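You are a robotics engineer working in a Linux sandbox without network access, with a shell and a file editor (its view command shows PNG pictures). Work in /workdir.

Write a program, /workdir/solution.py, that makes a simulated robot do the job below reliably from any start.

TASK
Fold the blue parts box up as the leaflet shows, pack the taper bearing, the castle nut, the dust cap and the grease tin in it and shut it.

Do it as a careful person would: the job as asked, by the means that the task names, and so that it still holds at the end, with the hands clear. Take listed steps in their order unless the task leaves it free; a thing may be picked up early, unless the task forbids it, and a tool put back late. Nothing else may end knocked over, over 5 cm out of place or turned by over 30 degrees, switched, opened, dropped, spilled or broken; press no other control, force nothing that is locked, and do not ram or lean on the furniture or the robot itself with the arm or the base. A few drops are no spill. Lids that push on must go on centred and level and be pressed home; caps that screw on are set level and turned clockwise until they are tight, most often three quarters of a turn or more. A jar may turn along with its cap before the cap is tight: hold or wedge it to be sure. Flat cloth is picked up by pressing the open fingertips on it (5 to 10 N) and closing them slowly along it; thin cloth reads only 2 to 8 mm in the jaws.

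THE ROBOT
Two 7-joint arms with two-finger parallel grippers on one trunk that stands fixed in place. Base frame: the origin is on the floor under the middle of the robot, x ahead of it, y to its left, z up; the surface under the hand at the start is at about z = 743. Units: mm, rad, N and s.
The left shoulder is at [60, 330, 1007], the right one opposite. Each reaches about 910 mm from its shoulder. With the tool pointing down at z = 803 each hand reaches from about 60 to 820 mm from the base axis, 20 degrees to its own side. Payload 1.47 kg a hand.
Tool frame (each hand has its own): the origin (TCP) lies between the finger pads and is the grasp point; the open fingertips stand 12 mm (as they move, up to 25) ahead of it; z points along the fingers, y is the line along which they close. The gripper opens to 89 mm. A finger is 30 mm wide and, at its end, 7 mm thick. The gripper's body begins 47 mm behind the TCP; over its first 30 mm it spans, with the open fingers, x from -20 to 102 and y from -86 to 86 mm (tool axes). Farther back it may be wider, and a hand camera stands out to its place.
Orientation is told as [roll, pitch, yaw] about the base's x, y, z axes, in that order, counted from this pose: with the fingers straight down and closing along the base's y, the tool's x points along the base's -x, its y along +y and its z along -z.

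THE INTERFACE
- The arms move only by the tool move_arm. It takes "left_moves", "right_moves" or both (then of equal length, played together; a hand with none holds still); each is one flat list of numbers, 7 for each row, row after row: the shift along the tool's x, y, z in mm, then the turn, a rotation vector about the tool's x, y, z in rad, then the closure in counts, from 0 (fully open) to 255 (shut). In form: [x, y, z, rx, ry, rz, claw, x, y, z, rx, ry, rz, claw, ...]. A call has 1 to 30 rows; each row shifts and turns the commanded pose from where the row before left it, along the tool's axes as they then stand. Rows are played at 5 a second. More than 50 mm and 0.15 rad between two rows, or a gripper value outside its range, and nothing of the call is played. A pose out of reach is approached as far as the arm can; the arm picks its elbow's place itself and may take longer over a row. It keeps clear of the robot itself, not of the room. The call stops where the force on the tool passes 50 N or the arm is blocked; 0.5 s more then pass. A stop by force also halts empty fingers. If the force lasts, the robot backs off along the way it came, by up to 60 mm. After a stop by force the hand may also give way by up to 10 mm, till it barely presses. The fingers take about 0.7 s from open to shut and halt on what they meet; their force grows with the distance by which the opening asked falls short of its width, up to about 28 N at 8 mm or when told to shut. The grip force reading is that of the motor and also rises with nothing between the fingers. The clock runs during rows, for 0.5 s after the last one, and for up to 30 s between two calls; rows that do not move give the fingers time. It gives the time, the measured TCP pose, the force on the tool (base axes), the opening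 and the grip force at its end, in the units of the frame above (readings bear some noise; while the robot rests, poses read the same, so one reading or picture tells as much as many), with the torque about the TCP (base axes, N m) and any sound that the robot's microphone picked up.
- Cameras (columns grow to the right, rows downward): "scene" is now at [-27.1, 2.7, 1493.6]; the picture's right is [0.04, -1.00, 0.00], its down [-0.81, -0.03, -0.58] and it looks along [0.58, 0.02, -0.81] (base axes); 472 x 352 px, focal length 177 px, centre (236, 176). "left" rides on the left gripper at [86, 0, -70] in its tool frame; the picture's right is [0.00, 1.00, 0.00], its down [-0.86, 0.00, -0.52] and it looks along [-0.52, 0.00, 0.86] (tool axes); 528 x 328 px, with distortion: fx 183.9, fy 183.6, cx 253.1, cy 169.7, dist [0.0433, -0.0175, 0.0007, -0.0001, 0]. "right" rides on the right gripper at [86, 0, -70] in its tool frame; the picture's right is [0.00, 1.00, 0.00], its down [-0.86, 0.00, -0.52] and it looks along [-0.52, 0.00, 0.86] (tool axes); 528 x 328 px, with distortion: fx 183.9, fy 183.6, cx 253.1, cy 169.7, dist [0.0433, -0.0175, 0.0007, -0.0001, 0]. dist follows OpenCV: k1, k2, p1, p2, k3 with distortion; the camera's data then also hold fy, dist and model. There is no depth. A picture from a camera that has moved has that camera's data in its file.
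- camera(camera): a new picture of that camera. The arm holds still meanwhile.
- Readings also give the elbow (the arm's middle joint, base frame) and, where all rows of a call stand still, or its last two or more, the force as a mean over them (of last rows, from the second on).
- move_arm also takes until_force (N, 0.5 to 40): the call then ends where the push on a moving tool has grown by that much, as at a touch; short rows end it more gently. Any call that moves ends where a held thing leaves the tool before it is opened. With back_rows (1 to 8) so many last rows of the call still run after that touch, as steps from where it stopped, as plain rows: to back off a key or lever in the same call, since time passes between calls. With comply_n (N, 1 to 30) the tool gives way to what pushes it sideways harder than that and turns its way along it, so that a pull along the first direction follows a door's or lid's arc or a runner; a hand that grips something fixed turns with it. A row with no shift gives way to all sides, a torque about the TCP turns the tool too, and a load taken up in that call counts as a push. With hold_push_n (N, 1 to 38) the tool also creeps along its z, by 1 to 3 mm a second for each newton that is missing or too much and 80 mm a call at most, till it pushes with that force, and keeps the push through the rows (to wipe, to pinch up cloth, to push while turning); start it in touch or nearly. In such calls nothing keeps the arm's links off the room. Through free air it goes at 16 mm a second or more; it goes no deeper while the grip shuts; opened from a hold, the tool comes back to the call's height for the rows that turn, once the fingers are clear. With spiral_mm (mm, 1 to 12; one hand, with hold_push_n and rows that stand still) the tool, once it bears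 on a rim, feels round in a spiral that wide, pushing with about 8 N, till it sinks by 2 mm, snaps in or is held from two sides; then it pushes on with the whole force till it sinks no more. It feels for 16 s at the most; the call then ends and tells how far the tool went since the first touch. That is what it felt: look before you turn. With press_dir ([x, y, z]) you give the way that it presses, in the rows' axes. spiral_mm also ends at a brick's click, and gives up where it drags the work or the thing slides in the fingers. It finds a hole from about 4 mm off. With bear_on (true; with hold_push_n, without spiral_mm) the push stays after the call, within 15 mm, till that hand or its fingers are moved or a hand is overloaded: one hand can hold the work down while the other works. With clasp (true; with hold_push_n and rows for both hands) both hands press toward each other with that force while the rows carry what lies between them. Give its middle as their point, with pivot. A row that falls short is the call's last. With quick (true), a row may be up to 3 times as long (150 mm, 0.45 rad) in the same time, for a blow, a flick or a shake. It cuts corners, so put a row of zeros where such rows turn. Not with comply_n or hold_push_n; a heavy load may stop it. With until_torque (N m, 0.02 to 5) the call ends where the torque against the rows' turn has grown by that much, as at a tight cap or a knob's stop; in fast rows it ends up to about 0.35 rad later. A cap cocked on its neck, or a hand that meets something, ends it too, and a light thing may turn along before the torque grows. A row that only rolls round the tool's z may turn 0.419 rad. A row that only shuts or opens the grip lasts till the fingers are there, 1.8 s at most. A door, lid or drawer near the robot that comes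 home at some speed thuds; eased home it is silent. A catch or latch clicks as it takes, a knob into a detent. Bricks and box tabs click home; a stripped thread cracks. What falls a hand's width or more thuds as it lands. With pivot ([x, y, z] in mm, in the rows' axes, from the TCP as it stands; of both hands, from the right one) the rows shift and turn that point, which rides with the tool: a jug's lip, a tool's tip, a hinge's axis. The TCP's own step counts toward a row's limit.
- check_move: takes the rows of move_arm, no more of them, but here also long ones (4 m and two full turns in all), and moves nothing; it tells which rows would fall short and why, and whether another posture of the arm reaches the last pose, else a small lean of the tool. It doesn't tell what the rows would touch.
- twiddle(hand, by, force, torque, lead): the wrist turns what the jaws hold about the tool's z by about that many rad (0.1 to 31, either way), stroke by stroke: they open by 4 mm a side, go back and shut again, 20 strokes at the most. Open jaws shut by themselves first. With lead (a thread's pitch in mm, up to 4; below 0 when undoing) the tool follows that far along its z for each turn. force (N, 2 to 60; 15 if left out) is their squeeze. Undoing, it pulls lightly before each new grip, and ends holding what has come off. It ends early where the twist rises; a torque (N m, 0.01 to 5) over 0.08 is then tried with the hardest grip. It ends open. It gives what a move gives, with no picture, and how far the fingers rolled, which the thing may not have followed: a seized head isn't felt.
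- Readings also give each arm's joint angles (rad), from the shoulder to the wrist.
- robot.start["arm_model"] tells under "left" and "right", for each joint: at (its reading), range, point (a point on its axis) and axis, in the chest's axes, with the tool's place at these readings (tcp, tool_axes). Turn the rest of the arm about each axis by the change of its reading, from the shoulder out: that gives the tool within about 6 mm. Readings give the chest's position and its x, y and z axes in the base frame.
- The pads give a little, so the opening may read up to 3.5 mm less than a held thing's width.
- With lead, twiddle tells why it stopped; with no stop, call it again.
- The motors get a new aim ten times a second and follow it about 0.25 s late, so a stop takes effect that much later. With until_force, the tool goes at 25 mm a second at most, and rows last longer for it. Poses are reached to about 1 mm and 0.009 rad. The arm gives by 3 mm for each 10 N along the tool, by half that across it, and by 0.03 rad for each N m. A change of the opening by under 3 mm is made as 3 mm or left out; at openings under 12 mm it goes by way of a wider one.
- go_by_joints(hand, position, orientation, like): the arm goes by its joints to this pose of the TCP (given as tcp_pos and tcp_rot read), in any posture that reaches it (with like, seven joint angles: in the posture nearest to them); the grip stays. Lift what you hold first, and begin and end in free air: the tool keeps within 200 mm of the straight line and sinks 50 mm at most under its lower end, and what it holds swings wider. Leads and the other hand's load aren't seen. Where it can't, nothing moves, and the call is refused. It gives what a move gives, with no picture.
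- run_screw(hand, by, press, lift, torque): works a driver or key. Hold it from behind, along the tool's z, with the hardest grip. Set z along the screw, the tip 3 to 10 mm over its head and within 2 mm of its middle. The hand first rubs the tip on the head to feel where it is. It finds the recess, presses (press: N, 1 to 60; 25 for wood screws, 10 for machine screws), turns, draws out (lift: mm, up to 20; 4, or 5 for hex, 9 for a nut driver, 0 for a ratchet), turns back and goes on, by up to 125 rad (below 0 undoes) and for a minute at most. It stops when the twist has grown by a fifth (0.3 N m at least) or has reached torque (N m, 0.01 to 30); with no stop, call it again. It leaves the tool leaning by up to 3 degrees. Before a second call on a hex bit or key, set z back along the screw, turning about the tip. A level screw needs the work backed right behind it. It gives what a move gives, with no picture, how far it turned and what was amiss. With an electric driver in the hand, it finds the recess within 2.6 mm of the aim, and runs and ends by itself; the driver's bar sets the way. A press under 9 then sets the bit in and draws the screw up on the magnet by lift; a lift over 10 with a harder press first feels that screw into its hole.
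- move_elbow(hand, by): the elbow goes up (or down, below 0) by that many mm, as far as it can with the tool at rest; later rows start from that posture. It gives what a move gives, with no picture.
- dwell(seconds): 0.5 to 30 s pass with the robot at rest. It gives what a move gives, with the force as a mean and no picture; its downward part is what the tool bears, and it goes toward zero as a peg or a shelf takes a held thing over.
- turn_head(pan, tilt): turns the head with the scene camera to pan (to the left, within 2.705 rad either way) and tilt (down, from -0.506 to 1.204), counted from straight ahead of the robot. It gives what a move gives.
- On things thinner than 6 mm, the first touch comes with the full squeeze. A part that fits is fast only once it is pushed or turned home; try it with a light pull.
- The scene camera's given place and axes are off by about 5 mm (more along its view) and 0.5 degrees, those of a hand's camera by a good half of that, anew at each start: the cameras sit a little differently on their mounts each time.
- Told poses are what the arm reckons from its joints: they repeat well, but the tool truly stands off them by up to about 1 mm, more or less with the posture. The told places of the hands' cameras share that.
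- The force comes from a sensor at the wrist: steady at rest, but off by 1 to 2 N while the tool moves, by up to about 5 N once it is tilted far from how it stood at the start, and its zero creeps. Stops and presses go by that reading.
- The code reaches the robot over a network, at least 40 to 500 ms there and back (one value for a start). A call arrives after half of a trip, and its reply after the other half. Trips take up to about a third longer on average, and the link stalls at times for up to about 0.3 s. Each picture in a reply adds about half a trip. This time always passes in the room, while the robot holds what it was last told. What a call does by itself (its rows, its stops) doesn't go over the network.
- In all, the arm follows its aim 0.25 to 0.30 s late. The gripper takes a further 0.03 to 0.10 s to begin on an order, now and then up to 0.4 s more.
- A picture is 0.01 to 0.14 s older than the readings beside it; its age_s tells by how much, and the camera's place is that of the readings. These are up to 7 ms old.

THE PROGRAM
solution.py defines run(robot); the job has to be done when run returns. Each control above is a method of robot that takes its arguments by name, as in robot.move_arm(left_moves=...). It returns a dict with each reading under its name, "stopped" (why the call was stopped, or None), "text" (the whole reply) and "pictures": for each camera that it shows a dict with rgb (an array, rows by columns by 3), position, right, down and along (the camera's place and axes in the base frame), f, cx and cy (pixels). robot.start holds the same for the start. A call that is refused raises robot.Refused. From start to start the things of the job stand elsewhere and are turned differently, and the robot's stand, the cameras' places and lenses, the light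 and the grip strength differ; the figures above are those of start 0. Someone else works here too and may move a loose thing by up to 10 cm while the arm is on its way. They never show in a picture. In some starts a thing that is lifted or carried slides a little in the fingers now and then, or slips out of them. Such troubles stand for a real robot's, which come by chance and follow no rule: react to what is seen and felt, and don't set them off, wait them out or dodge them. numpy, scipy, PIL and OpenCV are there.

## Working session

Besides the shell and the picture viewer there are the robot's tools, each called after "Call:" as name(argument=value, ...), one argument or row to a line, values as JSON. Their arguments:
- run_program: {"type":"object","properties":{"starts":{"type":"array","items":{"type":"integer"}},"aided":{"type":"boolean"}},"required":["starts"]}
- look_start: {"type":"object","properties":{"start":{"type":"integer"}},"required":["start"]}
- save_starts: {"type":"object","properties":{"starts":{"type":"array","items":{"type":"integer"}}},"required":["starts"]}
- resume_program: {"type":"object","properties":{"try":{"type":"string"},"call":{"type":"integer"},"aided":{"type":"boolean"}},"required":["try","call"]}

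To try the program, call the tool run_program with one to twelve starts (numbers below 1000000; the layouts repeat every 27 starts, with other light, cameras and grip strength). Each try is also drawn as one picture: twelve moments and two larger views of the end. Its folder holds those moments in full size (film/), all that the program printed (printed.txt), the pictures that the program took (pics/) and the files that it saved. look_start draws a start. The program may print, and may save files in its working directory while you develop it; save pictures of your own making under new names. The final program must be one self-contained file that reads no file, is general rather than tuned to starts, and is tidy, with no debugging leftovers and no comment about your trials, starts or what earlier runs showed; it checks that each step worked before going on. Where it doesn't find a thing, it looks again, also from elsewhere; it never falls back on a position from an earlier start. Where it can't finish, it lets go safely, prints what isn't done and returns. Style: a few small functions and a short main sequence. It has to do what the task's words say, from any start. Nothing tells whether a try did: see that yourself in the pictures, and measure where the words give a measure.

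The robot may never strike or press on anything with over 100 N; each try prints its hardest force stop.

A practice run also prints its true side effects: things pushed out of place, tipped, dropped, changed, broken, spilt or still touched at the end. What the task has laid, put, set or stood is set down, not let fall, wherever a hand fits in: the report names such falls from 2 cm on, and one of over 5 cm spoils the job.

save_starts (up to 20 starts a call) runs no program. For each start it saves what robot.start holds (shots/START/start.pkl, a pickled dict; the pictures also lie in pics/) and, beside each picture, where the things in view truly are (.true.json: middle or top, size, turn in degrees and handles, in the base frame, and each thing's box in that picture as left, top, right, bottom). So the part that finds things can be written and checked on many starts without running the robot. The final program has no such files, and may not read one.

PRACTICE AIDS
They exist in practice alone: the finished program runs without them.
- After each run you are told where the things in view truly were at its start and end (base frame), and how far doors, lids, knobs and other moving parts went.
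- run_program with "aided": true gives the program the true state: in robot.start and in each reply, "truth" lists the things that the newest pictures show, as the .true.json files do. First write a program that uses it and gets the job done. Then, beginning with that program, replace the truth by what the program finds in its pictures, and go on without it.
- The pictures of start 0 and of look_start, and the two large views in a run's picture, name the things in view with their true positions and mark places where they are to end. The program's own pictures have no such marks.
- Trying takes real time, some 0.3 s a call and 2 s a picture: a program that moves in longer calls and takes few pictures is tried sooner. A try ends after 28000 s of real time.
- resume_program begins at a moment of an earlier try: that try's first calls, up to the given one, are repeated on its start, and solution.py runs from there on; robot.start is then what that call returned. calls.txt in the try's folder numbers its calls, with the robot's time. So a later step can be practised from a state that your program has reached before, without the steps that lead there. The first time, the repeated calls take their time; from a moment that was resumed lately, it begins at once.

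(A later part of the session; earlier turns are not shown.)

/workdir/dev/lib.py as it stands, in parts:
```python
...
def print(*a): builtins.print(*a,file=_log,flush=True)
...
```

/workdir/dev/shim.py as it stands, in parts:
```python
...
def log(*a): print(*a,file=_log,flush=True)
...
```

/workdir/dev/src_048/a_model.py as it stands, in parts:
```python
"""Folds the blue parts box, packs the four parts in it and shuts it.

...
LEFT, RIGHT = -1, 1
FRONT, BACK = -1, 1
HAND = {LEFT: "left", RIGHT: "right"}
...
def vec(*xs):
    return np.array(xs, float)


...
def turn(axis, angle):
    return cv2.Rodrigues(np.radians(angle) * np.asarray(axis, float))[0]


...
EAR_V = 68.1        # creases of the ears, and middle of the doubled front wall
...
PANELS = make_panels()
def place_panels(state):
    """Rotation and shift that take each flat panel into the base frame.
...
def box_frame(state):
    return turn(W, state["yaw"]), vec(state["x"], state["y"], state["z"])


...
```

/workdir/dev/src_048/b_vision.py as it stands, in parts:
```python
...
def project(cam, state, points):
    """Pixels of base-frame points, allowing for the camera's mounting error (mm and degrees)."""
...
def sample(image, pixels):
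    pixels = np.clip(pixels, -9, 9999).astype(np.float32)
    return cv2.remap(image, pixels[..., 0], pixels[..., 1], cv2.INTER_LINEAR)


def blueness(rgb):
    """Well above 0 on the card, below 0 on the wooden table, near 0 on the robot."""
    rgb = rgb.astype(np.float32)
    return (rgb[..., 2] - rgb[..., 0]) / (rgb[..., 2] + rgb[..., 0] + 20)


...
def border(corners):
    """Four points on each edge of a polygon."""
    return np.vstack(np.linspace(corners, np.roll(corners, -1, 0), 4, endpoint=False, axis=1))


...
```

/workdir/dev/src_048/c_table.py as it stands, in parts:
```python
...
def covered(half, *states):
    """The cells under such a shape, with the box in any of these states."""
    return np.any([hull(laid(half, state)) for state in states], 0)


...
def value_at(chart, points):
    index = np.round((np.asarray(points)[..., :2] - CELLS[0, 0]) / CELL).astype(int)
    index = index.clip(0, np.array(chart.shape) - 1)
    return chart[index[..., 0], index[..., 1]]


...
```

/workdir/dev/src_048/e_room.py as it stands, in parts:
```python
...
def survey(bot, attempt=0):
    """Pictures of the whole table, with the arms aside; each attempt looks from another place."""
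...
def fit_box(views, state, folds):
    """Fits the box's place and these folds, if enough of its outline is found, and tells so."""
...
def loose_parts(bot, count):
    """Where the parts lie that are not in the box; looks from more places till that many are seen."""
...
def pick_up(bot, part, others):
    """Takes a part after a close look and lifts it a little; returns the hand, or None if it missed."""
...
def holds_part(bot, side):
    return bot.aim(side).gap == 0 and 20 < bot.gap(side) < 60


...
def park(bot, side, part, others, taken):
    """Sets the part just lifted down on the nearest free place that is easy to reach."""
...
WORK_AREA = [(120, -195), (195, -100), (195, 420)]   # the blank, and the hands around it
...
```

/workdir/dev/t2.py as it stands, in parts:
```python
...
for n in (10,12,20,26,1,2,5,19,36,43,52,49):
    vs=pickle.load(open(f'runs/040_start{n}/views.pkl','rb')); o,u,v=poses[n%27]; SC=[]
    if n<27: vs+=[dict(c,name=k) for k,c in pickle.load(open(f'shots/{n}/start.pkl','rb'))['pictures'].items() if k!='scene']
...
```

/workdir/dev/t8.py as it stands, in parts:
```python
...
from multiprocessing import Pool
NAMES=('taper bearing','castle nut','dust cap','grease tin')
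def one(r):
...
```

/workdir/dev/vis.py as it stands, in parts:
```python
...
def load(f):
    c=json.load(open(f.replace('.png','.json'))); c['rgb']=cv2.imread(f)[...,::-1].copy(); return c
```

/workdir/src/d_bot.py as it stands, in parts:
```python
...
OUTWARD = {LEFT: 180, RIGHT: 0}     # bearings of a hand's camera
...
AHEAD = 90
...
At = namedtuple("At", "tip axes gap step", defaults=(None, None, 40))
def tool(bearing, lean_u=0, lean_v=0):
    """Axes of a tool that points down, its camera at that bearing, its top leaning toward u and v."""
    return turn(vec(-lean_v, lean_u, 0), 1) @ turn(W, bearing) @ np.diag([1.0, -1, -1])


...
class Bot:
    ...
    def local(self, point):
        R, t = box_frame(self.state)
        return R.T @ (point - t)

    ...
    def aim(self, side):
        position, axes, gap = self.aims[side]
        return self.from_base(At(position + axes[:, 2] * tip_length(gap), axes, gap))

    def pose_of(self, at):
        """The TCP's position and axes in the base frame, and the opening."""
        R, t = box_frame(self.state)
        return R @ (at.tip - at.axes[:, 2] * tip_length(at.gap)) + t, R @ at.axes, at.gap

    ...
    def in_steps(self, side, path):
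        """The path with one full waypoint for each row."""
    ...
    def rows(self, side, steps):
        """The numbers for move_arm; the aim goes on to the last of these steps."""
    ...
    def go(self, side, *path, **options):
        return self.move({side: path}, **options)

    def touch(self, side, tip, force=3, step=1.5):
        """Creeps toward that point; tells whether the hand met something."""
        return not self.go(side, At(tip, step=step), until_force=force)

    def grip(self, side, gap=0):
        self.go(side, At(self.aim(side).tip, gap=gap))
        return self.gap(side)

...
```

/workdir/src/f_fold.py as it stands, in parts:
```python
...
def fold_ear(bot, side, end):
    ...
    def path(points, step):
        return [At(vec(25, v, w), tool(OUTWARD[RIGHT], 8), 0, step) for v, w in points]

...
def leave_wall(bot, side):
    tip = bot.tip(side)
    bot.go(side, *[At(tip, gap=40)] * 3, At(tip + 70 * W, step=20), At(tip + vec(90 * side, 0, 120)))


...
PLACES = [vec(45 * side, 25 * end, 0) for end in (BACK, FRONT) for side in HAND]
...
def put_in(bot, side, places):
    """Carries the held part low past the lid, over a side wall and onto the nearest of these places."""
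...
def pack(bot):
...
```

```bash
cd /workdir && cat > dev/t9.py <<'EOF'
import sys,re
sys.argv=['x']+sys.argv[1:]
__name__='lib'
exec(open('/workdir/dev/V').read())
from multiprocessing import Pool
WHO=sys.argv[1].split(',')
def job(d):
    r=os.path.basename(d); D=load(r); out=[]
    for l in open(d+'/log.txt'):
        m=re.match(r'fit (\d+) (\S+) n=(\d+) err \[\s*(\S+)\s+(\S+)\s*\]',l)
        if m and m[2] in WHO:
            n,views,st,fo,T=D[int(m[1])]; st=defaultdict(float,st)
            for s in HAND: st['side',s]=90; st['ear',s,BACK]=86
            fit_box(views,st,fo); R,t=box_frame(st); e=R.T@(np.array(T['']['centre'])-t)
            out.append((m[2]+str(fo.get('back','')),r,n,float(m[4]),float(m[5]),e[0],e[1],(T['']['yaw']-st['yaw']+180)%360-180,[round(st[k]) for k in fo]))
    return out
job.__module__='__main__'
with Pool(4) as p: res=sum(p.map(job,[d for b in sys.argv[2:] for d in sorted(glob.glob(f'/workdir/runs/{b}*'))]),[])
for k in sorted({r[0] for r in res}):
    v=np.array([r[3:8] for r in res if r[0]==k]); print(k,len(v),'mean',v.mean(0).round(1),'sd',v.std(0).round(1),'max',abs(v).max(0).round(1))
for r in res:
    if max(abs(r[5]),abs(r[6]))>5: print(*r[:3],np.round(r[3:8],1),r[8])
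EOF
time python3 dev/t9.py put_in,lid_opening,crease_wing,fold_lid_flaps,pack 048 049 050
```

```text
crease_wing81 44 mean [-0.1  1.9  0.1  1.9 -0. ] sd [0.9 1.7 0.7 1.4 0.4] max [3.8 8.8 1.7 4.3 1.1]
fold_lid_flaps 22 mean [1.  1.9 0.6 1.9 0.5] sd [0.7 1.6 0.6 1.7 0.4] max [2.  4.6 2.  4.4 1.3]
fold_lid_flaps43 22 mean [-0.5  1.8 -0.3  1.7  0.2] sd [1.  1.1 0.6 1.1 0.3] max [3.8 3.3 2.3 3.3 1.1]
lid_opening43 22 mean [-0.5  1.8 -0.3  1.7  0.2] sd [1.  1.1 0.7 1.1 0.4] max [3.6 3.5 2.2 3.3 1.1]
lid_opening87 22 mean [-0.6  1.5 -0.4  1.4  0.1] sd [1.  1.2 0.6 1.2 0.3] max [3.6 3.6 1.6 3.3 0.6]
lid_opening90 22 mean [ 3.1 -0.1  3.  -0.1 -0.1] sd [2.5 1.1 2.5 1.  0.4] max [6.2 2.5 5.9 1.8 0.8]
pack 89 mean [-0.4  1.5 -0.2  1.4  0.2] sd [1.  1.1 0.6 1.1 0.3] max [3.9 3.2 1.9 2.9 0.9]
put_in 88 mean [-0.5  1.3  0.   1.2  0.3] sd [2.7 1.4 0.7 1.4 0.7] max [12.2  4.6  1.5  4.7  2. ]
lid_opening90 048_start34 411 [ 5.4 -1.3  5.2 -1.3 -0.8] [91, 67]
lid_opening90 048_start39 427 [ 5.3 -0.6  5.3 -0.9 -0.8] [91, 67]
lid_opening90 048_start41 454 [ 5.8 -1.1  5.8 -1.   0.1] [90, 69]
lid_opening90 049_start27 443 [ 6.2 -1.9  5.9 -0.7 -0.6] [91, 67]
lid_opening90 049_start42 427 [ 4.8  0.5  5.6  0.5 -0.3] [89, 71]
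lid_opening90 050_start50 424 [ 0.8  0.3  5.4  0.2 -0.4] [90, 69]
real	1m13.244s
user	2m15.644s
sys	0m7.699s
```

```bash
cd /workdir && grep -hE '^fit .*fold_ear.*FE' runs/04[89]*/log.txt runs/050*/log.txt | sed 's/.*S [0-9]*\///' | sort -n | uniq -c | tr '\n' ' '; cat > dev/t10.py <<'EOF'
import sys,re
__name__='lib'
exec(open('/workdir/dev/V').read())
from multiprocessing import Pool
def job(d):
    r=os.path.basename(d); D=load(r); out=[]
    for l in open(d+'/log.txt'):
        m=re.match(r'fit (\d+) (\S+) n=(\d+) err \[\s*(\S+)\s+(\S+)\s*\] \S+ (\w+) (\S+)/(\S+)',l)
        if m and m[2]=='fold_ear':
            n,views,st,fo,T=D[int(m[1])]; st=defaultdict(float,st); k=list(fo)[0]; fo={k:83}
            for s in HAND:
                if s==k[1] or k[2]==BACK: st['side',s]=89
            fit_box(views,st,fo); R,t=box_frame(st); e=R.T@(np.array(T['']['centre'])-t)
            out.append((m[6],r,n,float(m[4]),float(m[5]),e[0],e[1],float(m[7])-float(m[8]),st[k]-float(m[8])))
    return out
job.__module__='__main__'
with Pool(4) as p: res=sum(p.map(job,[d for b in sys.argv[1:] for d in sorted(glob.glob(f'/workdir/runs/{b}*'))]),[])
for k in sorted({r[0] for r in res}):
    v=np.array([r[3:9] for r in res if r[0]==k]); print(k,len(v),'mean',v.mean(0).round(1),'sd',v.std(0).round(1),'max',abs(v).max(0).round(1))
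EOF
python3 dev/t10.py 048 049 050
```

```text
      1 86      13 87      25 88       5 89 LBE 22 mean [ 0.1  1.1  0.1  1.2 -0.5 -0.9] sd [0.7 1.2 0.3 1.2 7.1 6. ] max [ 2.4  2.7  0.8  2.8 31.  25. ]
LFE 22 mean [-0.8 -0.3 -0.8 -0.2  0.1 -1.9] sd [0.6 0.7 0.6 0.7 2.7 2.2] max [ 2.4  2.   2.4  1.9 10.   5.4]
RBE 22 mean [-0.2  1.5 -0.4  1.4 -0.2  0.5] sd [0.8 1.3 0.4 1.2 9.2 8.9] max [ 1.5  3.5  1.2  3.2 28.  28. ]
RFE 22 mean [ 0.2 -0.4  0.2 -0.3  3.  -2.3] sd [0.6 0.8 0.6 0.8 3.5 1.3] max [1.4 1.9 1.3 1.8 9.  5.6]
```

```bash
cd /workdir && ls shots | sort -n | tr '\n' ' '; ls shots/1/pics; cat > dev/t11.py <<'EOF'
import sys,re,json
__name__='lib'
exec(open('/workdir/dev/V').read())
for d in [d for b in sys.argv[1:] for d in sorted(glob.glob(f'/workdir/runs/{b}*'))]:
    r=os.path.basename(d); s=int(r.split('start')[1])
    try: f=open(d+'/views.pkl','rb'); T=pickle.load(f)[4]
    except Exception: continue
    ref={}
    for j in glob.glob(f'/workdir/shots/{s%27}/pics/*.true.json'):
        x=json.load(open(j)); x=x if isinstance(x,list) else x.get('things',x)
        for t in x: ref[t['name'].replace('blue parts box','').strip()]=t
    L=open(d+'/log.txt').read()
    print(r,{k or 'box':round(np.linalg.norm(np.array(T[k]['centre'][:2])-ref[k]['centre'][:2])) for k in('','taper bearing','castle nut','dust cap','grease tin') if k in T and k in ref and np.linalg.norm(np.array(T[k]['centre'][:2])-ref[k]['centre'][:2])>3},'misses',len(re.findall(r'pick_up.* g0\.\d',L))//2,'unseen',len(re.findall(r'^parts$',L,re.M)),'clicks',L.count('click'),'slips',len(re.findall(r'(park|put_in|pick_up|set_down) stopped.*left the tool',L)))
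EOF
python3 dev/t11.py 047 048 049 050
```

```text
0 1 2 3 4 5 6 7 8 9 10 11 12 13 14 15 16 17 18 19 20 21 22 23 24 25 26 100 101 102 103 104 105 106 107 108 109 110 111 112 113 114 115 116 117 118 119 120 121 122 123 124 125 126 127 128 129 130 131 132 133 134 135 136 137 138 139 000_left.json
000_left.png
000_left.true.json
000_right.json
000_right.png
000_right.true.json
000_scene.json
000_scene.png
000_scene.true.json
047_start28 {} misses 0 unseen 0 clicks 0 slips 0
047_start29 {} misses 1 unseen 0 clicks 2 slips 1
047_start30 {} misses 1 unseen 0 clicks 2 slips 0
047_start31 {} misses 0 unseen 0 clicks 2 slips 0
047_start34 {} misses 9 unseen 0 clicks 0 slips 0
047_start35 {} misses 9 unseen 0 clicks 0 slips 0
047_start39 {} misses 0 unseen 0 clicks 2 slips 0
047_start47 {} misses 0 unseen 0 clicks 2 slips 0
048_start28 {} misses 0 unseen 0 clicks 2 slips 1
048_start30 {} misses 0 unseen 0 clicks 2 slips 0
048_start34 {} misses 0 unseen 0 clicks 2 slips 0
048_start35 {} misses 0 unseen 0 clicks 2 slips 0
048_start39 {} misses 0 unseen 0 clicks 2 slips 0
048_start40 {} misses 0 unseen 0 clicks 2 slips 0
048_start41 {} misses 0 unseen 0 clicks 2 slips 0
048_start47 {} misses 1 unseen 0 clicks 2 slips 0
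049_start27 {} misses 0 unseen 0 clicks 2 slips 0
049_start33 {} misses 1 unseen 0 clicks 2 slips 0
049_start36 {} misses 0 unseen 0 clicks 2 slips 0
049_start38 {} misses 0 unseen 0 clicks 2 slips 1
049_start42 {} misses 0 unseen 0 clicks 2 slips 0
049_start43 {} misses 0 unseen 0 clicks 2 slips 1
049_start44 {} misses 1 unseen 0 clicks 2 slips 0
049_start45 {} misses 1 unseen 0 clicks 0 slips 0
050_start45 {} misses 0 unseen 0 clicks 2 slips 0
050_start46 {} misses 0 unseen 0 clicks 2 slips 0
050_start48 {} misses 0 unseen 0 clicks 2 slips 0
050_start49 {} misses 1 unseen 0 clicks 2 slips 0
050_start50 {} misses 0 unseen 0 clicks 2 slips 0
050_start51 {} misses 0 unseen 0 clicks 2 slips 0
050_start53 {} misses 0 unseen 0 clicks 2 slips 0
```

```bash
cd /workdir && for r in 047_start30 048_start47 049_start33 049_start44 050_start49 050_start45; do echo "== $r"; grep -E '^parts|pick_up.* g0\.[0-9]|^STEP (pack|fold_tray)' runs/$r/log.txt | grep -B2 -A1 'pick_up' | cut -c1-120; done; grep '^parts' runs/050_start45/log.txt | head -4
```

```text
== 047_start30
parts [ 405. -349.]cap2 [ 584. -400.]tin9 [418.  37.]nut6 [652.  86.]ing10
parts [418.  31.]nut3
 .36 65s pick_up:692 l [-163.9 -142.4    5.7] F[ 1. -0.  0.] g0.0 
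 .37 67s pick_up:693 l [-164.7 -143.    28.9] F[-0. -0. -0.] g0.0 
parts [ 584. -399.]tin10 [ 405. -349.]cap2 [442. 108.]nut4 [651.  87.]ing10
== 048_start47
parts [ 546. -402.]cap1 [584. 227.]nut3 [ 418. -368.]tin2 [692. 228.]ing3
parts [688. 226.]ing2
 .320 739s pick_up:700 l [-246.   145.7    3.8] F[ 0.  0. -1.] g0.0 
 .321 740s pick_up:701 l [-245.1  145.4   28.7] F[ 0.  0. -1.] g0.0 
parts [584. 227.]nut2 [ 546. -402.]cap2 [ 418. -369.]tin3 [638. 163.]ing2
== 049_start33
parts [425. 248.]ing1 [ 436. -249.]cap2 [561. 229.]nut2 [ 548. -239.]tin5
parts [562. 228.]nut1
 .68 108s pick_up:700 l [-227.9   -0.3    4.6] F[-0. -0. -1.] g0.0 
 .69 110s pick_up:701 l [-227.7   -1.    29.6] F[-0. -0. -0.] g0.0 
parts [ 436. -250.]cap3 [425. 248.]ing1 [ 548. -240.]tin5 [648. 196.]nut2
== 049_start44
parts [ 491. -341.]cap2 [624. 206.]nut2 [ 600. -425.]tin5
parts [626. 205.]nut1
 .333 720s pick_up:700 l [-243.9  120.4    5. ] F[-0.  0.  0.] g0.0 
 .334 722s pick_up:701 l [-243.5  119.5   29. ] F[ 0. -0.  0.] g0.0 
parts [ 492. -341.]cap2 [ 600. -425.]tin5 [702. 258.]nut2
== 050_start49
parts [ 544. -464.]tin3
parts [ 536. -461.]tin5
 .414 932s pick_up:701 r [357.2 176.5   4.6] F[ 0. -0. -1.] g0.0 
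 .415 934s pick_up:702 r [357.5 176.3  31.3] F[ 0. -0. -1.] g0.0 
parts [ 489. -397.]tin3
== 050_start45
parts [488. 130.]nut4 [ 574. -286.]cap2 [ 683. -291.]tin4 [789. 236.]ing6
parts [488. 122.]nut4
parts [488. 252.]nut4 [ 574. -285.]cap2 [790. 236.]ing7 [ 683. -290.]tin5
parts [786. 229.]ing6
```

```bash
cd /workdir && cat > dev/t12.py <<'EOF'
import sys,re,zlib,base64
__name__='lib'
exec(open('/workdir/dev/V').read())
run=sys.argv[1]
d=pickle.loads(zlib.decompress(base64.b64decode(open(f'runs/{run}/pack.txt').read().split()[1])))
class Fake(Bot):
    def __init__(s): s.__dict__.update(d); s.aims=dict(s.aims); s.hits=[]
    def gap(s,side): return 45 if s.aims[side][2]==0 else s.aims[side][2]
    def move(s,paths,**o):
        import traceback; who=[f for f in traceback.extract_stack() if f.name not in('move','go','rise','touch','grip')][-1]
        for side,path in paths.items():
            st=s.in_steps(side,path)
            for at in st:
                x,y,z=((BOX-at.tip)@at.axes).T
                g=45 if at.gap==0 else at.gap
                dep=np.min([np.interp(z,[-60,0],[90,g/2+8])-abs(y),x+np.where(z<-100,45,22),np.where(z<-55,115,17)-x,-z],0).max()
                if dep>-3: s.hits.append((who.name,round(dep)))
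            s.rows(side,st)
        return True
    def jump(s,side,at): s.aims[side]=s.pose_of(at._replace(gap=s.aim(side).gap))
    def pictures(s,*a): return []
st=d['state']
for s_ in HAND: st['side',s_]=90
b=Fake(); placed=place_panels(st)
BOX=np.array([b.local(p) for p in np.vstack([border(border([(u, v, 0) for u, v in outline])) @ placed[name][0].T + placed[name][1] for name, (_, _, _, outline) in PANELS.items()])])
look=lambda *a:None
for v in range(300,-141,-40):
    row=[]
    for u in(-200,-170,-140,140,170,200):
        b=Fake(); R,t=box_frame(st); part=R@vec(u,v,0)+t; find_parts=lambda *a:[part]
        if value_at(b.off_stand,part)<45 or value_at(b.on_table,part)<30: row.append('-'); continue
        survey(b); b.hits=[]
        side=pick_up(b,part,[]); lean=round(np.degrees(np.arccos(-b.aim(side).axes[2,2].clip(-1,1))))
        if b.aim(side).axes[2,2]>-.98: park(b,side,part,[],covered(WORK_AREA,st)); survey(b)
        else:
            sd=set_down; set_down=lambda *a:None; put_in(b,side,PLACES); set_down=sd
        h={}
        for k,x in b.hits: h[k[:4]]=max(h.get(k[:4],-9),x)
        row.append(f"{HAND[side][0]}{lean} {h or ''}")
    print(v,*[f'{x:24}' for x in row])
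EOF
python3 dev/t12.py 050_start46
```

```text
300 l15                      l15                      l15 {'park': 14}         r15 {'park': 4}          r15                      r10 {'put_': 10}        
260 l5 {'put_': 10}          l5 {'put_': 24}          l10 {'pick': 0, 'put_': 46} r5 {'pick': 1, 'put_': 53} r5 {'pick': -2, 'put_': 24} r5 {'put_': 12}         
220 l0 {'put_': 11}          l0 {'pick': 9, 'put_': 21} l0 {'pick': 6, 'put_': 29} r0 {'pick': 7, 'put_': 30} r0 {'put_': 21}          r0 {'put_': 13}         
180 l0 {'pick': 2, 'put_': 2} l0 {'pick': -3, 'put_': 9} l0 {'pick': 10}          r0 {'pick': 10}          r0 {'pick': -2, 'put_': 10} r0 {'put_': -1}         
140 l0 {'put_': 0}           l0 {'put_': 6}           l0 {'pick': 12, 'put_': -2} r0 {'pick': 13, 'put_': -1} r0 {'pick': -2, 'put_': 5} r0 {'put_': 0}          
100 l0 {'put_': 0}           l0 {'pick': 0, 'put_': 5} l40 {'pick': 5}          r40 {'pick': 4}          r0 {'pick': 1, 'put_': 5} r0 {'put_': 0}          
60 l0 {'put_': -1}          l0 {'pick': -1, 'put_': 6} l40 {'pick': 5}          r40 {'pick': 4}          r0 {'pick': -3, 'put_': 4} r0 {'put_': -1}         
20 l0 {'put_': -1}          l0 {'put_': 1}           l25                      r30                      r0 {'put_': 5}           r0 {'put_': -1}         
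-20 l0 {'put_': -1}          l0 {'put_': 5}           l0                       r0                       r0 {'put_': 5}           r0 {'put_': -1}         
-60 l0 {'put_': -1}          l0 {'put_': -1}          l0                       r0                       r0 {'put_': -1}          r0 {'put_': -1}         
-100 l0 {'put_': -1}          l0 {'put_': -1}          l0                       r0                       -                        -                       
-140 l0 {'put_': -1}          l0 {'put_': -1}          l0                       -                        -                        -                       
```

```bash
cd /workdir && python3 - <<'EOF'
import glob,re,numpy as np
v=[]
for f in sorted(glob.glob('runs/04[789]*/log.txt')+glob.glob('runs/050*/log.txt')):
    prev=''
    for l in open(f):
        m=re.match(r' \.\d+ \d+s set_down:\d+ \w \[([^]]*)\].* g(\S+)',l)
        if m and 'put_in' in prev:
            p=np.array(m[1].split(),float); v.append((p[2],float(m[2]),f[5:16]))
        if l.startswith(' .'): prev=l
v.sort(); print(len(v),v[:3],v[-8:])
EOF
```

```text
101 [(np.float64(4.6), 33.1, '049_start36'), (np.float64(5.0), 49.2, '049_start27'), (np.float64(5.2), 50.7, '049_start38')] [(np.float64(10.3), 51.7, '049_start38'), (np.float64(11.3), 49.3, '049_start33'), (np.float64(11.5), 49.2, '050_start45'), (np.float64(12.0), 48.8, '050_start49'), (np.float64(21.5), 49.2, '047_start30'), (np.float64(21.6), 48.8, '048_start34'), (np.float64(22.4), 48.7, '048_start40'), (np.float64(37.4), 50.5, '047_start47')]
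```

```bash
cd /workdir && for r in 048_start34 048_start40 050_start49 049_start33; do echo == $r; sed -n '/STEP pack/,/STEP shut/p' runs/$r/log.txt | grep -E 'set_down|pick_up:70[01]|^parts \[[^]]*\][a-z0-9]*$|fit.*put_in' | awk '/pick_up/{if(p)next;p=1} /parts/{p=0} {print}' | cut -c1-110; done | head -70
```

```text
== 048_start34
parts [551. 182.]nut1
 .304 638s pick_up:700 l [-239.8   69.1    5.2] F[-1. -1.  2.] g30.1 
fit 309 put_in n=292 err [0.6 0.8] -0.5
 .311 650s set_down:712 l [-44.5  25.4   8.2] F[-0. -1.  0.] g30.1 
 .312 653s set_down:714 l [-45.7  24.9  70.4] F[-0. -0. -0.] g39.2 
parts [654. 188.]ing1
 .330 678s pick_up:700 l [-254.3  171.2    6.4] F[-0. -0. -2.] g52.0 
fit 335 put_in n=272 err [0.3 0.1] -0.1
 .337 692s set_down:712 l [-44.1 -24.4   7.9] F[-1. -1.  0.] g52.0 
 .338 694s set_down:714 l [-45.7 -25.4  69.3] F[-0. -1. -1.] g61.2 
parts [ 475. -338.]cap1
 .356 718s pick_up:700 r [285.8  40.5   6.3] F[0. 0. 0.] g50.0 
fit 361 put_in n=353 err [0.9 1.4] 1.0
 .363 730s set_down:712 r [44.9 25.4  7. ] F[ 0. -0.  1.] g50.0 
 .364 732s set_down:714 r [44.6 24.2 69.9] F[ 0. -0.  0.] g58.9 
parts [ 645. -393.]tin5
parts [ 636. -391.]tin4
 .382 756s pick_up:700 r [323.6 205.7   6.2] F[0. 0. 0.] g48.8 
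fit 387 put_in n=345 err [0.8 1.5] 0.6
 .389 769s set_down:712 r [ 45.6 -25.4  21.6] F[0. 0. 0.] g48.8 
 .390 771s set_down:714 r [ 44.8 -26.3  69.9] F[0. 0. 0.] g57.6 
== 048_start40
parts [ 345. -233.]cap1
 .336 809s pick_up:700 r [ 225.3 -112.4    6.5] F[-0. -1. -0.] g50.4 
fit 341 put_in n=289 err [0.5 2. ] 1.0
 .343 823s set_down:712 r [45.  25.6  6.7] F[-1.  0.  2.] g50.4 
 .344 826s set_down:714 r [45.5 24.9 70.5] F[-0. -0. -0.] g59.3 
parts [ 555. -273.]tin4
 .362 857s pick_up:700 r [243.2  99.9   6.4] F[-0. -0. -1.] g48.7 
fit 367 put_in n=271 err [0.4 1.2] -0.0
 .369 870s set_down:712 r [ 45.3 -24.9  22.4] F[-0. -1.  0.] g48.7 
 .370 873s set_down:714 r [ 46.4 -25.8  70.5] F[-0. -1. -0.] g57.6 
parts [389. 279.]ing1
 .388 906s pick_up:700 l [-288.9 -122.1    6.1] F[-0.  0. -2.] g50.4 
fit 393 put_in n=251 err [-0.7  2.5] -0.7
 .395 921s set_down:712 l [-45.2  25.7   5.5] F[ 0.  1. -0.] g50.4 
 .396 924s set_down:714 l [-45.6  25.   69.9] F[-0. -0. -0.] g60.0 
parts [568. 282.]nut2
parts [569. 282.]nut0
 .414 956s pick_up:700 l [-311.4   58.4    4.4] F[ 0. -0. -0.] g33.6 
fit 419 put_in n=254 err [-0.5  1.7] -0.1
 .421 972s set_down:712 l [-44.8 -24.5   6.4] F[-0. -0.  0.] g30.5 
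 .422 974s set_down:714 l [-44.9 -25.6  69.9] F[-1.  0.  0.] g39.1 
== 050_start49
parts [448. 168.]ing2
 .336 793s pick_up:701 l [-249.5  -12.9    6.3] F[ 0. -0. -2.] g52.0 
fit 341 put_in n=193 err [-0.6 -0.1] -0.1
 .343 808s set_down:713 l [-44.2  25.4   5.7] F[ 0.  0. -0.] g52.0 
 .344 811s set_down:715 l [-45.6  25.7  70.6] F[ 0. -0. -0.] g61.6 
parts [611. 145.]nut0
 .362 841s pick_up:701 l [-252.6  151.8    5.1] F[ 0. -0. -1.] g30.0 
fit 367 put_in n=197 err [-0.5 -0.2] 0.2
 .369 856s set_down:713 l [-45.3 -25.2   7.8] F[ 1. -0. -0.] g30.0 
 .370 858s set_down:715 l [-46.1 -25.9  70.5] F[ 1. -0. -0.] g39.6 
parts [ 362. -370.]cap1
 .388 886s pick_up:701 r [296.3  -8.7   8.6] F[-1. -0.  3.] g48.8 
fit 393 put_in n=325 err [-0.6  1.2] 1.2
 .395 900s set_down:713 r [44.9 25.  12. ] F[-0. -0. -1.] g48.8 
 .396 902s set_down:715 r [46.4 25.5 69.7] F[-0. -0. -1.] g57.6 
parts [ 544. -464.]tin3
parts [ 536. -461.]tin5
 .414 932s pick_up:701 r [357.2 176.5   4.6] F[ 0. -0. -1.] g0.0 
parts [ 489. -397.]tin3
parts [ 484. -396.]tin3
 .427 954s pick_up:701 r [302.2 114.6   6.2] F[ 0. -1. -0.] g49.6 
fit 432 put_in n=324 err [-1.   0.8] 1.0
 .434 968s set_down:713 r [ 45.  -25.1   8.5] F[ 0. -1. -0.] g49.6 
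 .435 971s set_down:715 r [ 45.1 -25.1  69.6] F[ 0. -1. -1.] g58.3 
== 049_start33
```

```bash
cd /workdir && cat > dev/t13.py <<'EOF'
import sys,re,json
__name__='lib'
exec(open('/workdir/dev/V').read())
E=defaultdict(list)
for d in [d for b in sys.argv[1:] for d in sorted(glob.glob(f'/workdir/runs/{b}*'))]:
    r=os.path.basename(d); ns=re.findall(r'fit (\d+) pack',open(d+'/log.txt').read())
    if not ns: continue
    n,views,st,fo,T=load(r)[int(ns[-1])]; R=turn(W,T['']['yaw']); c=np.array(T['']['centre'])
    for k in('taper bearing','castle nut','dust cap','grease tin'):
        p=R.T@(T[k]['centre']-c); e=min((p-q for q in PLACES),key=np.linalg.norm); E[k].append(e)
        if e[2]>12.5 or abs(e[:2]).max()>7: print(r,n,k,p.round(1),T[k].get('size'))
for k,v in E.items(): v=np.array(v); print(k,T[k].get('size'),'mean',v.mean(0).round(1),'min',v.min(0).round(1),'max',v.max(0).round(1))
EOF
python3 dev/t13.py 048 049 050
```

```text
048_start34 394 grease tin [ 44.4 -25.2  18. ] [50.0, 50.0, 18.0]
048_start40 426 grease tin [ 44.7 -23.5  19. ] [50.0, 50.0, 18.0]
050_start46 410 dust cap [ 56. -29.  11.] [51.0, 51.0, 18.0]
050_start51 410 castle nut [-33.1 -26.2  10. ] [33.0, 35.0, 18.0]
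050_start51 410 dust cap [54.3 20.9 10. ] [51.0, 51.0, 18.0]
050_start51 410 grease tin [ 53.1 -29.2  10. ] [50.0, 50.0, 18.0]
050_start53 410 dust cap [ 53.4 -28.3  11. ] [51.0, 51.0, 18.0]
taper bearing [52.0, 52.0, 16.0] mean [0.6 0.6 9.4] min [-2.6 -2.8  9. ] max [ 3.   3.6 10. ]
castle nut [33.0, 35.0, 18.0] mean [ 0.5 -1.2 10.4] min [-3.5 -5.2 10. ] max [11.9  1.6 11. ]
dust cap [51.0, 51.0, 18.0] mean [ 0.8 -0.5 10.7] min [-5.4 -4.8 10. ] max [11.   5.2 11. ]
grease tin [50.0, 50.0, 18.0] mean [ 0.1  1.6 11.1] min [-3.5 -4.2 10. ] max [ 8.1  5.2 19. ]
```

```bash
cd /workdir && dev/P <<'EOF'
@@ e
def set_down(bot, side, height):
...
    bot.go(side, *[At(bot.aim(side).tip + W, gap=gap)] * 3, At(vec(u, v, 70), step=15))
==>
def lower_part(bot, side):
    """Lowers the held part till it stands; tells whether that is on the table or the box's floor."""
    bot.touch(side, bot.aim(side).tip * (1, 1, 0), 4, 3)
    return bot.tip(side)[2] < 15


def release_part(bot, side):
    tip, gap = bot.aim(side).tip, max(bot.gap(side), 30) + 9
    bot.go(side, *[At(tip + W, gap=gap)] * 3, At(tip + 65 * W, step=15))
@@ e
    set_down(bot, side, 0)
==>
    lower_part(bot, side)
    release_part(bot, side)
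@@ f
OVER_WALL = 60
...
for side in HAND]
==>
OVER_WALL = 58      # height of the fingertips that takes a part over a wall
PLACES = [vec(45 * side, v, 0) for v in (33, -25) for side in HAND]
@@ f
def put_in(bot, side, places):
...
    bot.go(side, At(vec(130 * side, -20, 130)))
==>
def put_in(bot, side, place):
    """Carries the held part low past the lid and over a side wall, and feels for the floor at that place."""
    (u, _, w), axes = bot.aim(side)[:2]
    ahead = turn(W, AHEAD - np.degrees(np.arctan2(axes[1, 0], axes[0, 0]))) @ axes
    beside = 175 * np.sign(u) * U
    bot.go(side, At(vec(u, 0, w), step=25), At(beside + w * W, ahead, step=25),
           *[At(point + OVER_WALL * W, step=25) for point in (beside, beside, place)])
    if holds_part(bot, side):
        look(bot)
        for shift in (0, -5, 5, -10, 10):
            bot.go(side, At(place + shift * V + min(bot.tip(side)[2] + 8, OVER_WALL) * W))
            if lower_part(bot, side):
                break
        release_part(bot, side)
    bot.go(side, At(vec(130 * side, -20, 130)))
@@ f
def pack(bot):
...
            put_in(bot, side, places)
==>
def pack(bot):
    """A part that lies close to the box, or was taken with a leaning hand, is parked first."""
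    places = PLACES
    for _ in range(14):
        part, *others = sorted(loose_parts(bot, len(places)), key=lambda part: abs(bot.local(part)[0]))
        side = pick_up(bot, part, others)
        if side and (abs(bot.tip(side)[0]) < 215 or bot.aim(side).axes[2, 2] > -0.98):
            park(bot, side, part, others, covered([(195, -500), (195, 500)], bot.state))
        elif side:
            put_in(bot, side, max(places, key=lambda place: side * place[0]))
@@ f
                set_down(bot, side, 0)
==>
                lower_part(bot, side)
                release_part(bot, side)
@@ f
    return look(bot, {("ear", side, end): 83, ("side", side): 88})[0] > 62
==>
    bot.state["side", side] = 89
    return look(bot, {("ear", side, end): 83})[0] > 62
@@ f
    fold_ear(bot, RIGHT, BACK)
==>
    fold_ear(bot, RIGHT, BACK)
    bot.state.update({("ear", side, BACK): 86 for side in HAND})
@@ f
def take_wall(bot, side, u=62, lean=0):
...
    bot.go(side, At(place - 2 * W))
==>
@retried
def take_wall(bot, side, u=62, lean=0):
    """Holds the tray by its front wall."""
    place = vec(u * side, -EAR_V, 12)
    bot.go(side, At(place + 65 * W, tool(OUTWARD[side], lean * side), 40))
    if not bot.touch(side, place, 10, 5) and is_wall(bot.grip(side)):
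        return bot.go(side, At(place - 2 * W))
    leave_wall(bot, side)
    look(bot)
    return False
@@ f
    flat = 7 < bot.grip(RIGHT) < 12
==>
    flat = is_wall(bot.grip(RIGHT))
@@ f
def lock_front(bot):
==>
def is_wall(gap):
    return 7 < gap < 12.5


def lock_front(bot):
@@ f
    take_wall(bot, LEFT, u=70, lean=15)
==>
    take_wall(bot, LEFT, 70, 15)
@@ f
    look(bot)
    fold_ear(bot, LEFT, BACK)
==>
    look(bot)
    if not is_wall(bot.gap(RIGHT)):
        leave_wall(bot, RIGHT)
        take_wall(bot, RIGHT)
    fold_ear(bot, LEFT, BACK)
@@ f
    bot.go(RIGHT, At(grip.tip - 6 * V, grip.axes, step=6), *[At(grip.tip - gap / 2 * V, gap=gap) for gap in (8, 0, 0, 0)])
==>
    bot.go(RIGHT, At(grip.tip - 6 * V, grip.axes, step=6),
           *[At(grip.tip - gap / 2 * V, gap=gap) for gap in (8, 0, 0, 0)])
@@ f
    walls = {(part, side, *end): 90 for side in HAND for part, *end in (["side"], ["ear", FRONT])}
    bot.state.update(walls, rim=90, inner=90)
==>
    bot.state.update({("ear", side, FRONT): 90 for side in HAND}, rim=90, inner=90)
EOF
sed -i 's/sd=set_down; set_down=lambda \*a:None; put_in(b,side,PLACES); set_down=sd/put_in(b,side,vec(45*side,33,0))/; s/if b.aim(side).axes\[2,2\]>-.98: park(b,side,part,\[\],covered(WORK_AREA,st))/if b.aim(side).axes[2,2]>-.98 or abs(u)<215: park(b,side,part,[],covered([(195,-500),(195,500)],st))/; s/for u in(-200,-170,-140,140,170,200)/for u in(-216,-180,-150,150,180,216)/' dev/t12.py
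sed -i 's/    def pictures(s,\*a): return \[\]/&\n    def tip(s,side): return s.aim(side).tip\n    def touch(s,side,tip,*a): s.go(side,At(vec(tip[0],tip[1],max(tip[2],6)),step=10)); return False/' dev/t12.py; python3 dev/t12.py 050_start46
```

```text
300 l15                      l15                      l15 {'pick': 3, 'park': 6} r15 {'park': 1}          r15                      r10 {'lowe': 26, 'rele': 25}
260 l5 {'lowe': 32, 'rele': 32} l5 {'park': -1}          l5 {'pick': -2, 'park': 11} r5 {'pick': 0, 'park': 4} r5                       r5 {'lowe': 33, 'rele': 32}
220 l0 {'put_': 5, 'lowe': 34, 'rele': 34} l0 {'pick': 5, 'park': -3} l0 {'pick': 6, 'park': 3} r0 {'pick': 7}           r0 {'pick': 7}           r0 {'put_': 5, 'lowe': 35, 'rele': 35}
180 l0 {'put_': 5, 'lowe': 34, 'rele': 34} l0 {'pick': 4}           l0 {'pick': 6}           r0 {'pick': 6}           r0 {'pick': 6}           r0 {'put_': 5, 'lowe': 35, 'rele': 35}
140 l0 {'put_': 5, 'lowe': 34, 'rele': 34} l0 {'pick': 5}           l0 {'pick': 1}           r0 {'pick': 3}           r0                       r0 {'put_': 5, 'lowe': 35, 'rele': 35}
100 l0 {'put_': 5, 'lowe': 34, 'rele': 34} l0                       l0 {'pick': 3}           r0 {'pick': 4}           r0                       r0 {'put_': 5, 'lowe': 35, 'rele': 35}
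60 l0 {'put_': 5, 'lowe': 34, 'rele': 34} l0                       l0 {'pick': 3}           r0 {'pick': 4}           r0                       r0 {'put_': 5, 'lowe': 35, 'rele': 35}
20 l0 {'put_': 5, 'lowe': 34, 'rele': 34} l0                       l0                       r20                      r0                       r0 {'put_': 5, 'lowe': 35, 'rele': 35}
-20 l0 {'put_': 5, 'lowe': 34, 'rele': 34} l0                       l0                       r0                       r0                       r0 {'put_': 5, 'lowe': 35, 'rele': 35}
-60 l0 {'put_': 5, 'lowe': 34, 'rele': 34} l0                       l0                       r0                       r0                       r0 {'put_': 5, 'lowe': 35, 'rele': 35}
-100 l0 {'put_': 5, 'lowe': 34, 'rele': 34} l0                       l0                       r0                       -                        -                       
-140 l0 {'put_': 5, 'lowe': 34, 'rele': 34} l0                       l0                       -                        -                        -                       
```

```bash
cd /workdir && cat > dev/t14.py <<'EOF'
import sys,re,json
__name__='lib'
exec(open('/workdir/dev/V').read())
E=defaultdict(list)
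for d in [d for b in sys.argv[1:] for d in sorted(glob.glob(f'/workdir/runs/{b}*'))]:
    r=os.path.basename(d); ns=re.findall(r'fit (\d+) pack',open(d+'/log.txt').read())
    if not ns: continue
    D=load(r); PL=[vec(45*s,v,0) for v in((25,-25) if r<'051' else (33,-25)) for s in HAND]
    for n in ns:
        n,views,st,fo,T=D[int(n)]; st=defaultdict(float,st); fit_box(views,st,{}); R,t=box_frame(st)
        spot = np.mgrid[-12:13:3, -12:13:3, 12:13].T.reshape(1, -1, 3)
        for place in PL:
            cam=views[int(place[0]>0)]; b=sample(blueness(cam["rgb"]), project(cam, st, (place + spot) @ R.T + t))
            who=[k for k in('taper bearing','castle nut','dust cap','grease tin') if np.linalg.norm((R.T@(T[k]['centre']-t)-place)[:2])<20]
            E[who[0] if who else 'free'].append(((b>.15).mean(),np.median(b),np.percentile(b,20),r,n))
for k,v in E.items():
    a=np.array([x[:3] for x in v]); print(k,len(v),'frac',a[:,0].min().round(2),a[:,0].max().round(2),'median',a[:,1].min().round(2),a[:,1].max().round(2),'p20',a[:,2].min().round(2),a[:,2].max().round(2),max(v)[3:])
EOF
python3 dev/t14.py 048 049 050; dev/B
```

```text
free 133 frac 1.0 1.0 median 0.26 0.41 p20 0.25 0.4 ('048_start28', 391)
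dust cap 59 frac 0.0 0.02 median -0.04 0.05 p20 -0.05 0.04 ('050_start46', 384)
grease tin 53 frac 0.0 0.0 median -0.47 0.02 p20 -0.48 0.02 ('049_start43', 432)
taper bearing 56 frac 0.15 0.53 median -0.05 0.16 p20 -0.07 0.06 ('048_start28', 443)
castle nut 55 frac 0.01 0.2 median -0.34 -0.2 p20 -0.42 -0.26 ('049_start42', 410)
1386 lines
```

```bash
cd /workdir && dev/P <<'EOF'
@@ f
    R, t = box_frame(bot.state)
    views = bot.pictures("left", "right")
...
.mean() > 0.7]
==>
    def is_free(place):
        cam = views[np.sign(place[0])]
        spot = place + np.mgrid[-12:13:3, -12:13:3, 12:13].T.reshape(1, -1, 3)
        return np.mean(sample(blueness(cam["rgb"]), project(cam, bot.state, spot @ R.T + t)) > 0.15) > 0.85

    R, t = box_frame(bot.state)
    views = dict(zip(HAND, bot.pictures(*HAND.values())))
    return list(filter(is_free, PLACES))
EOF
dev/B
```

```text
1389 lines
```

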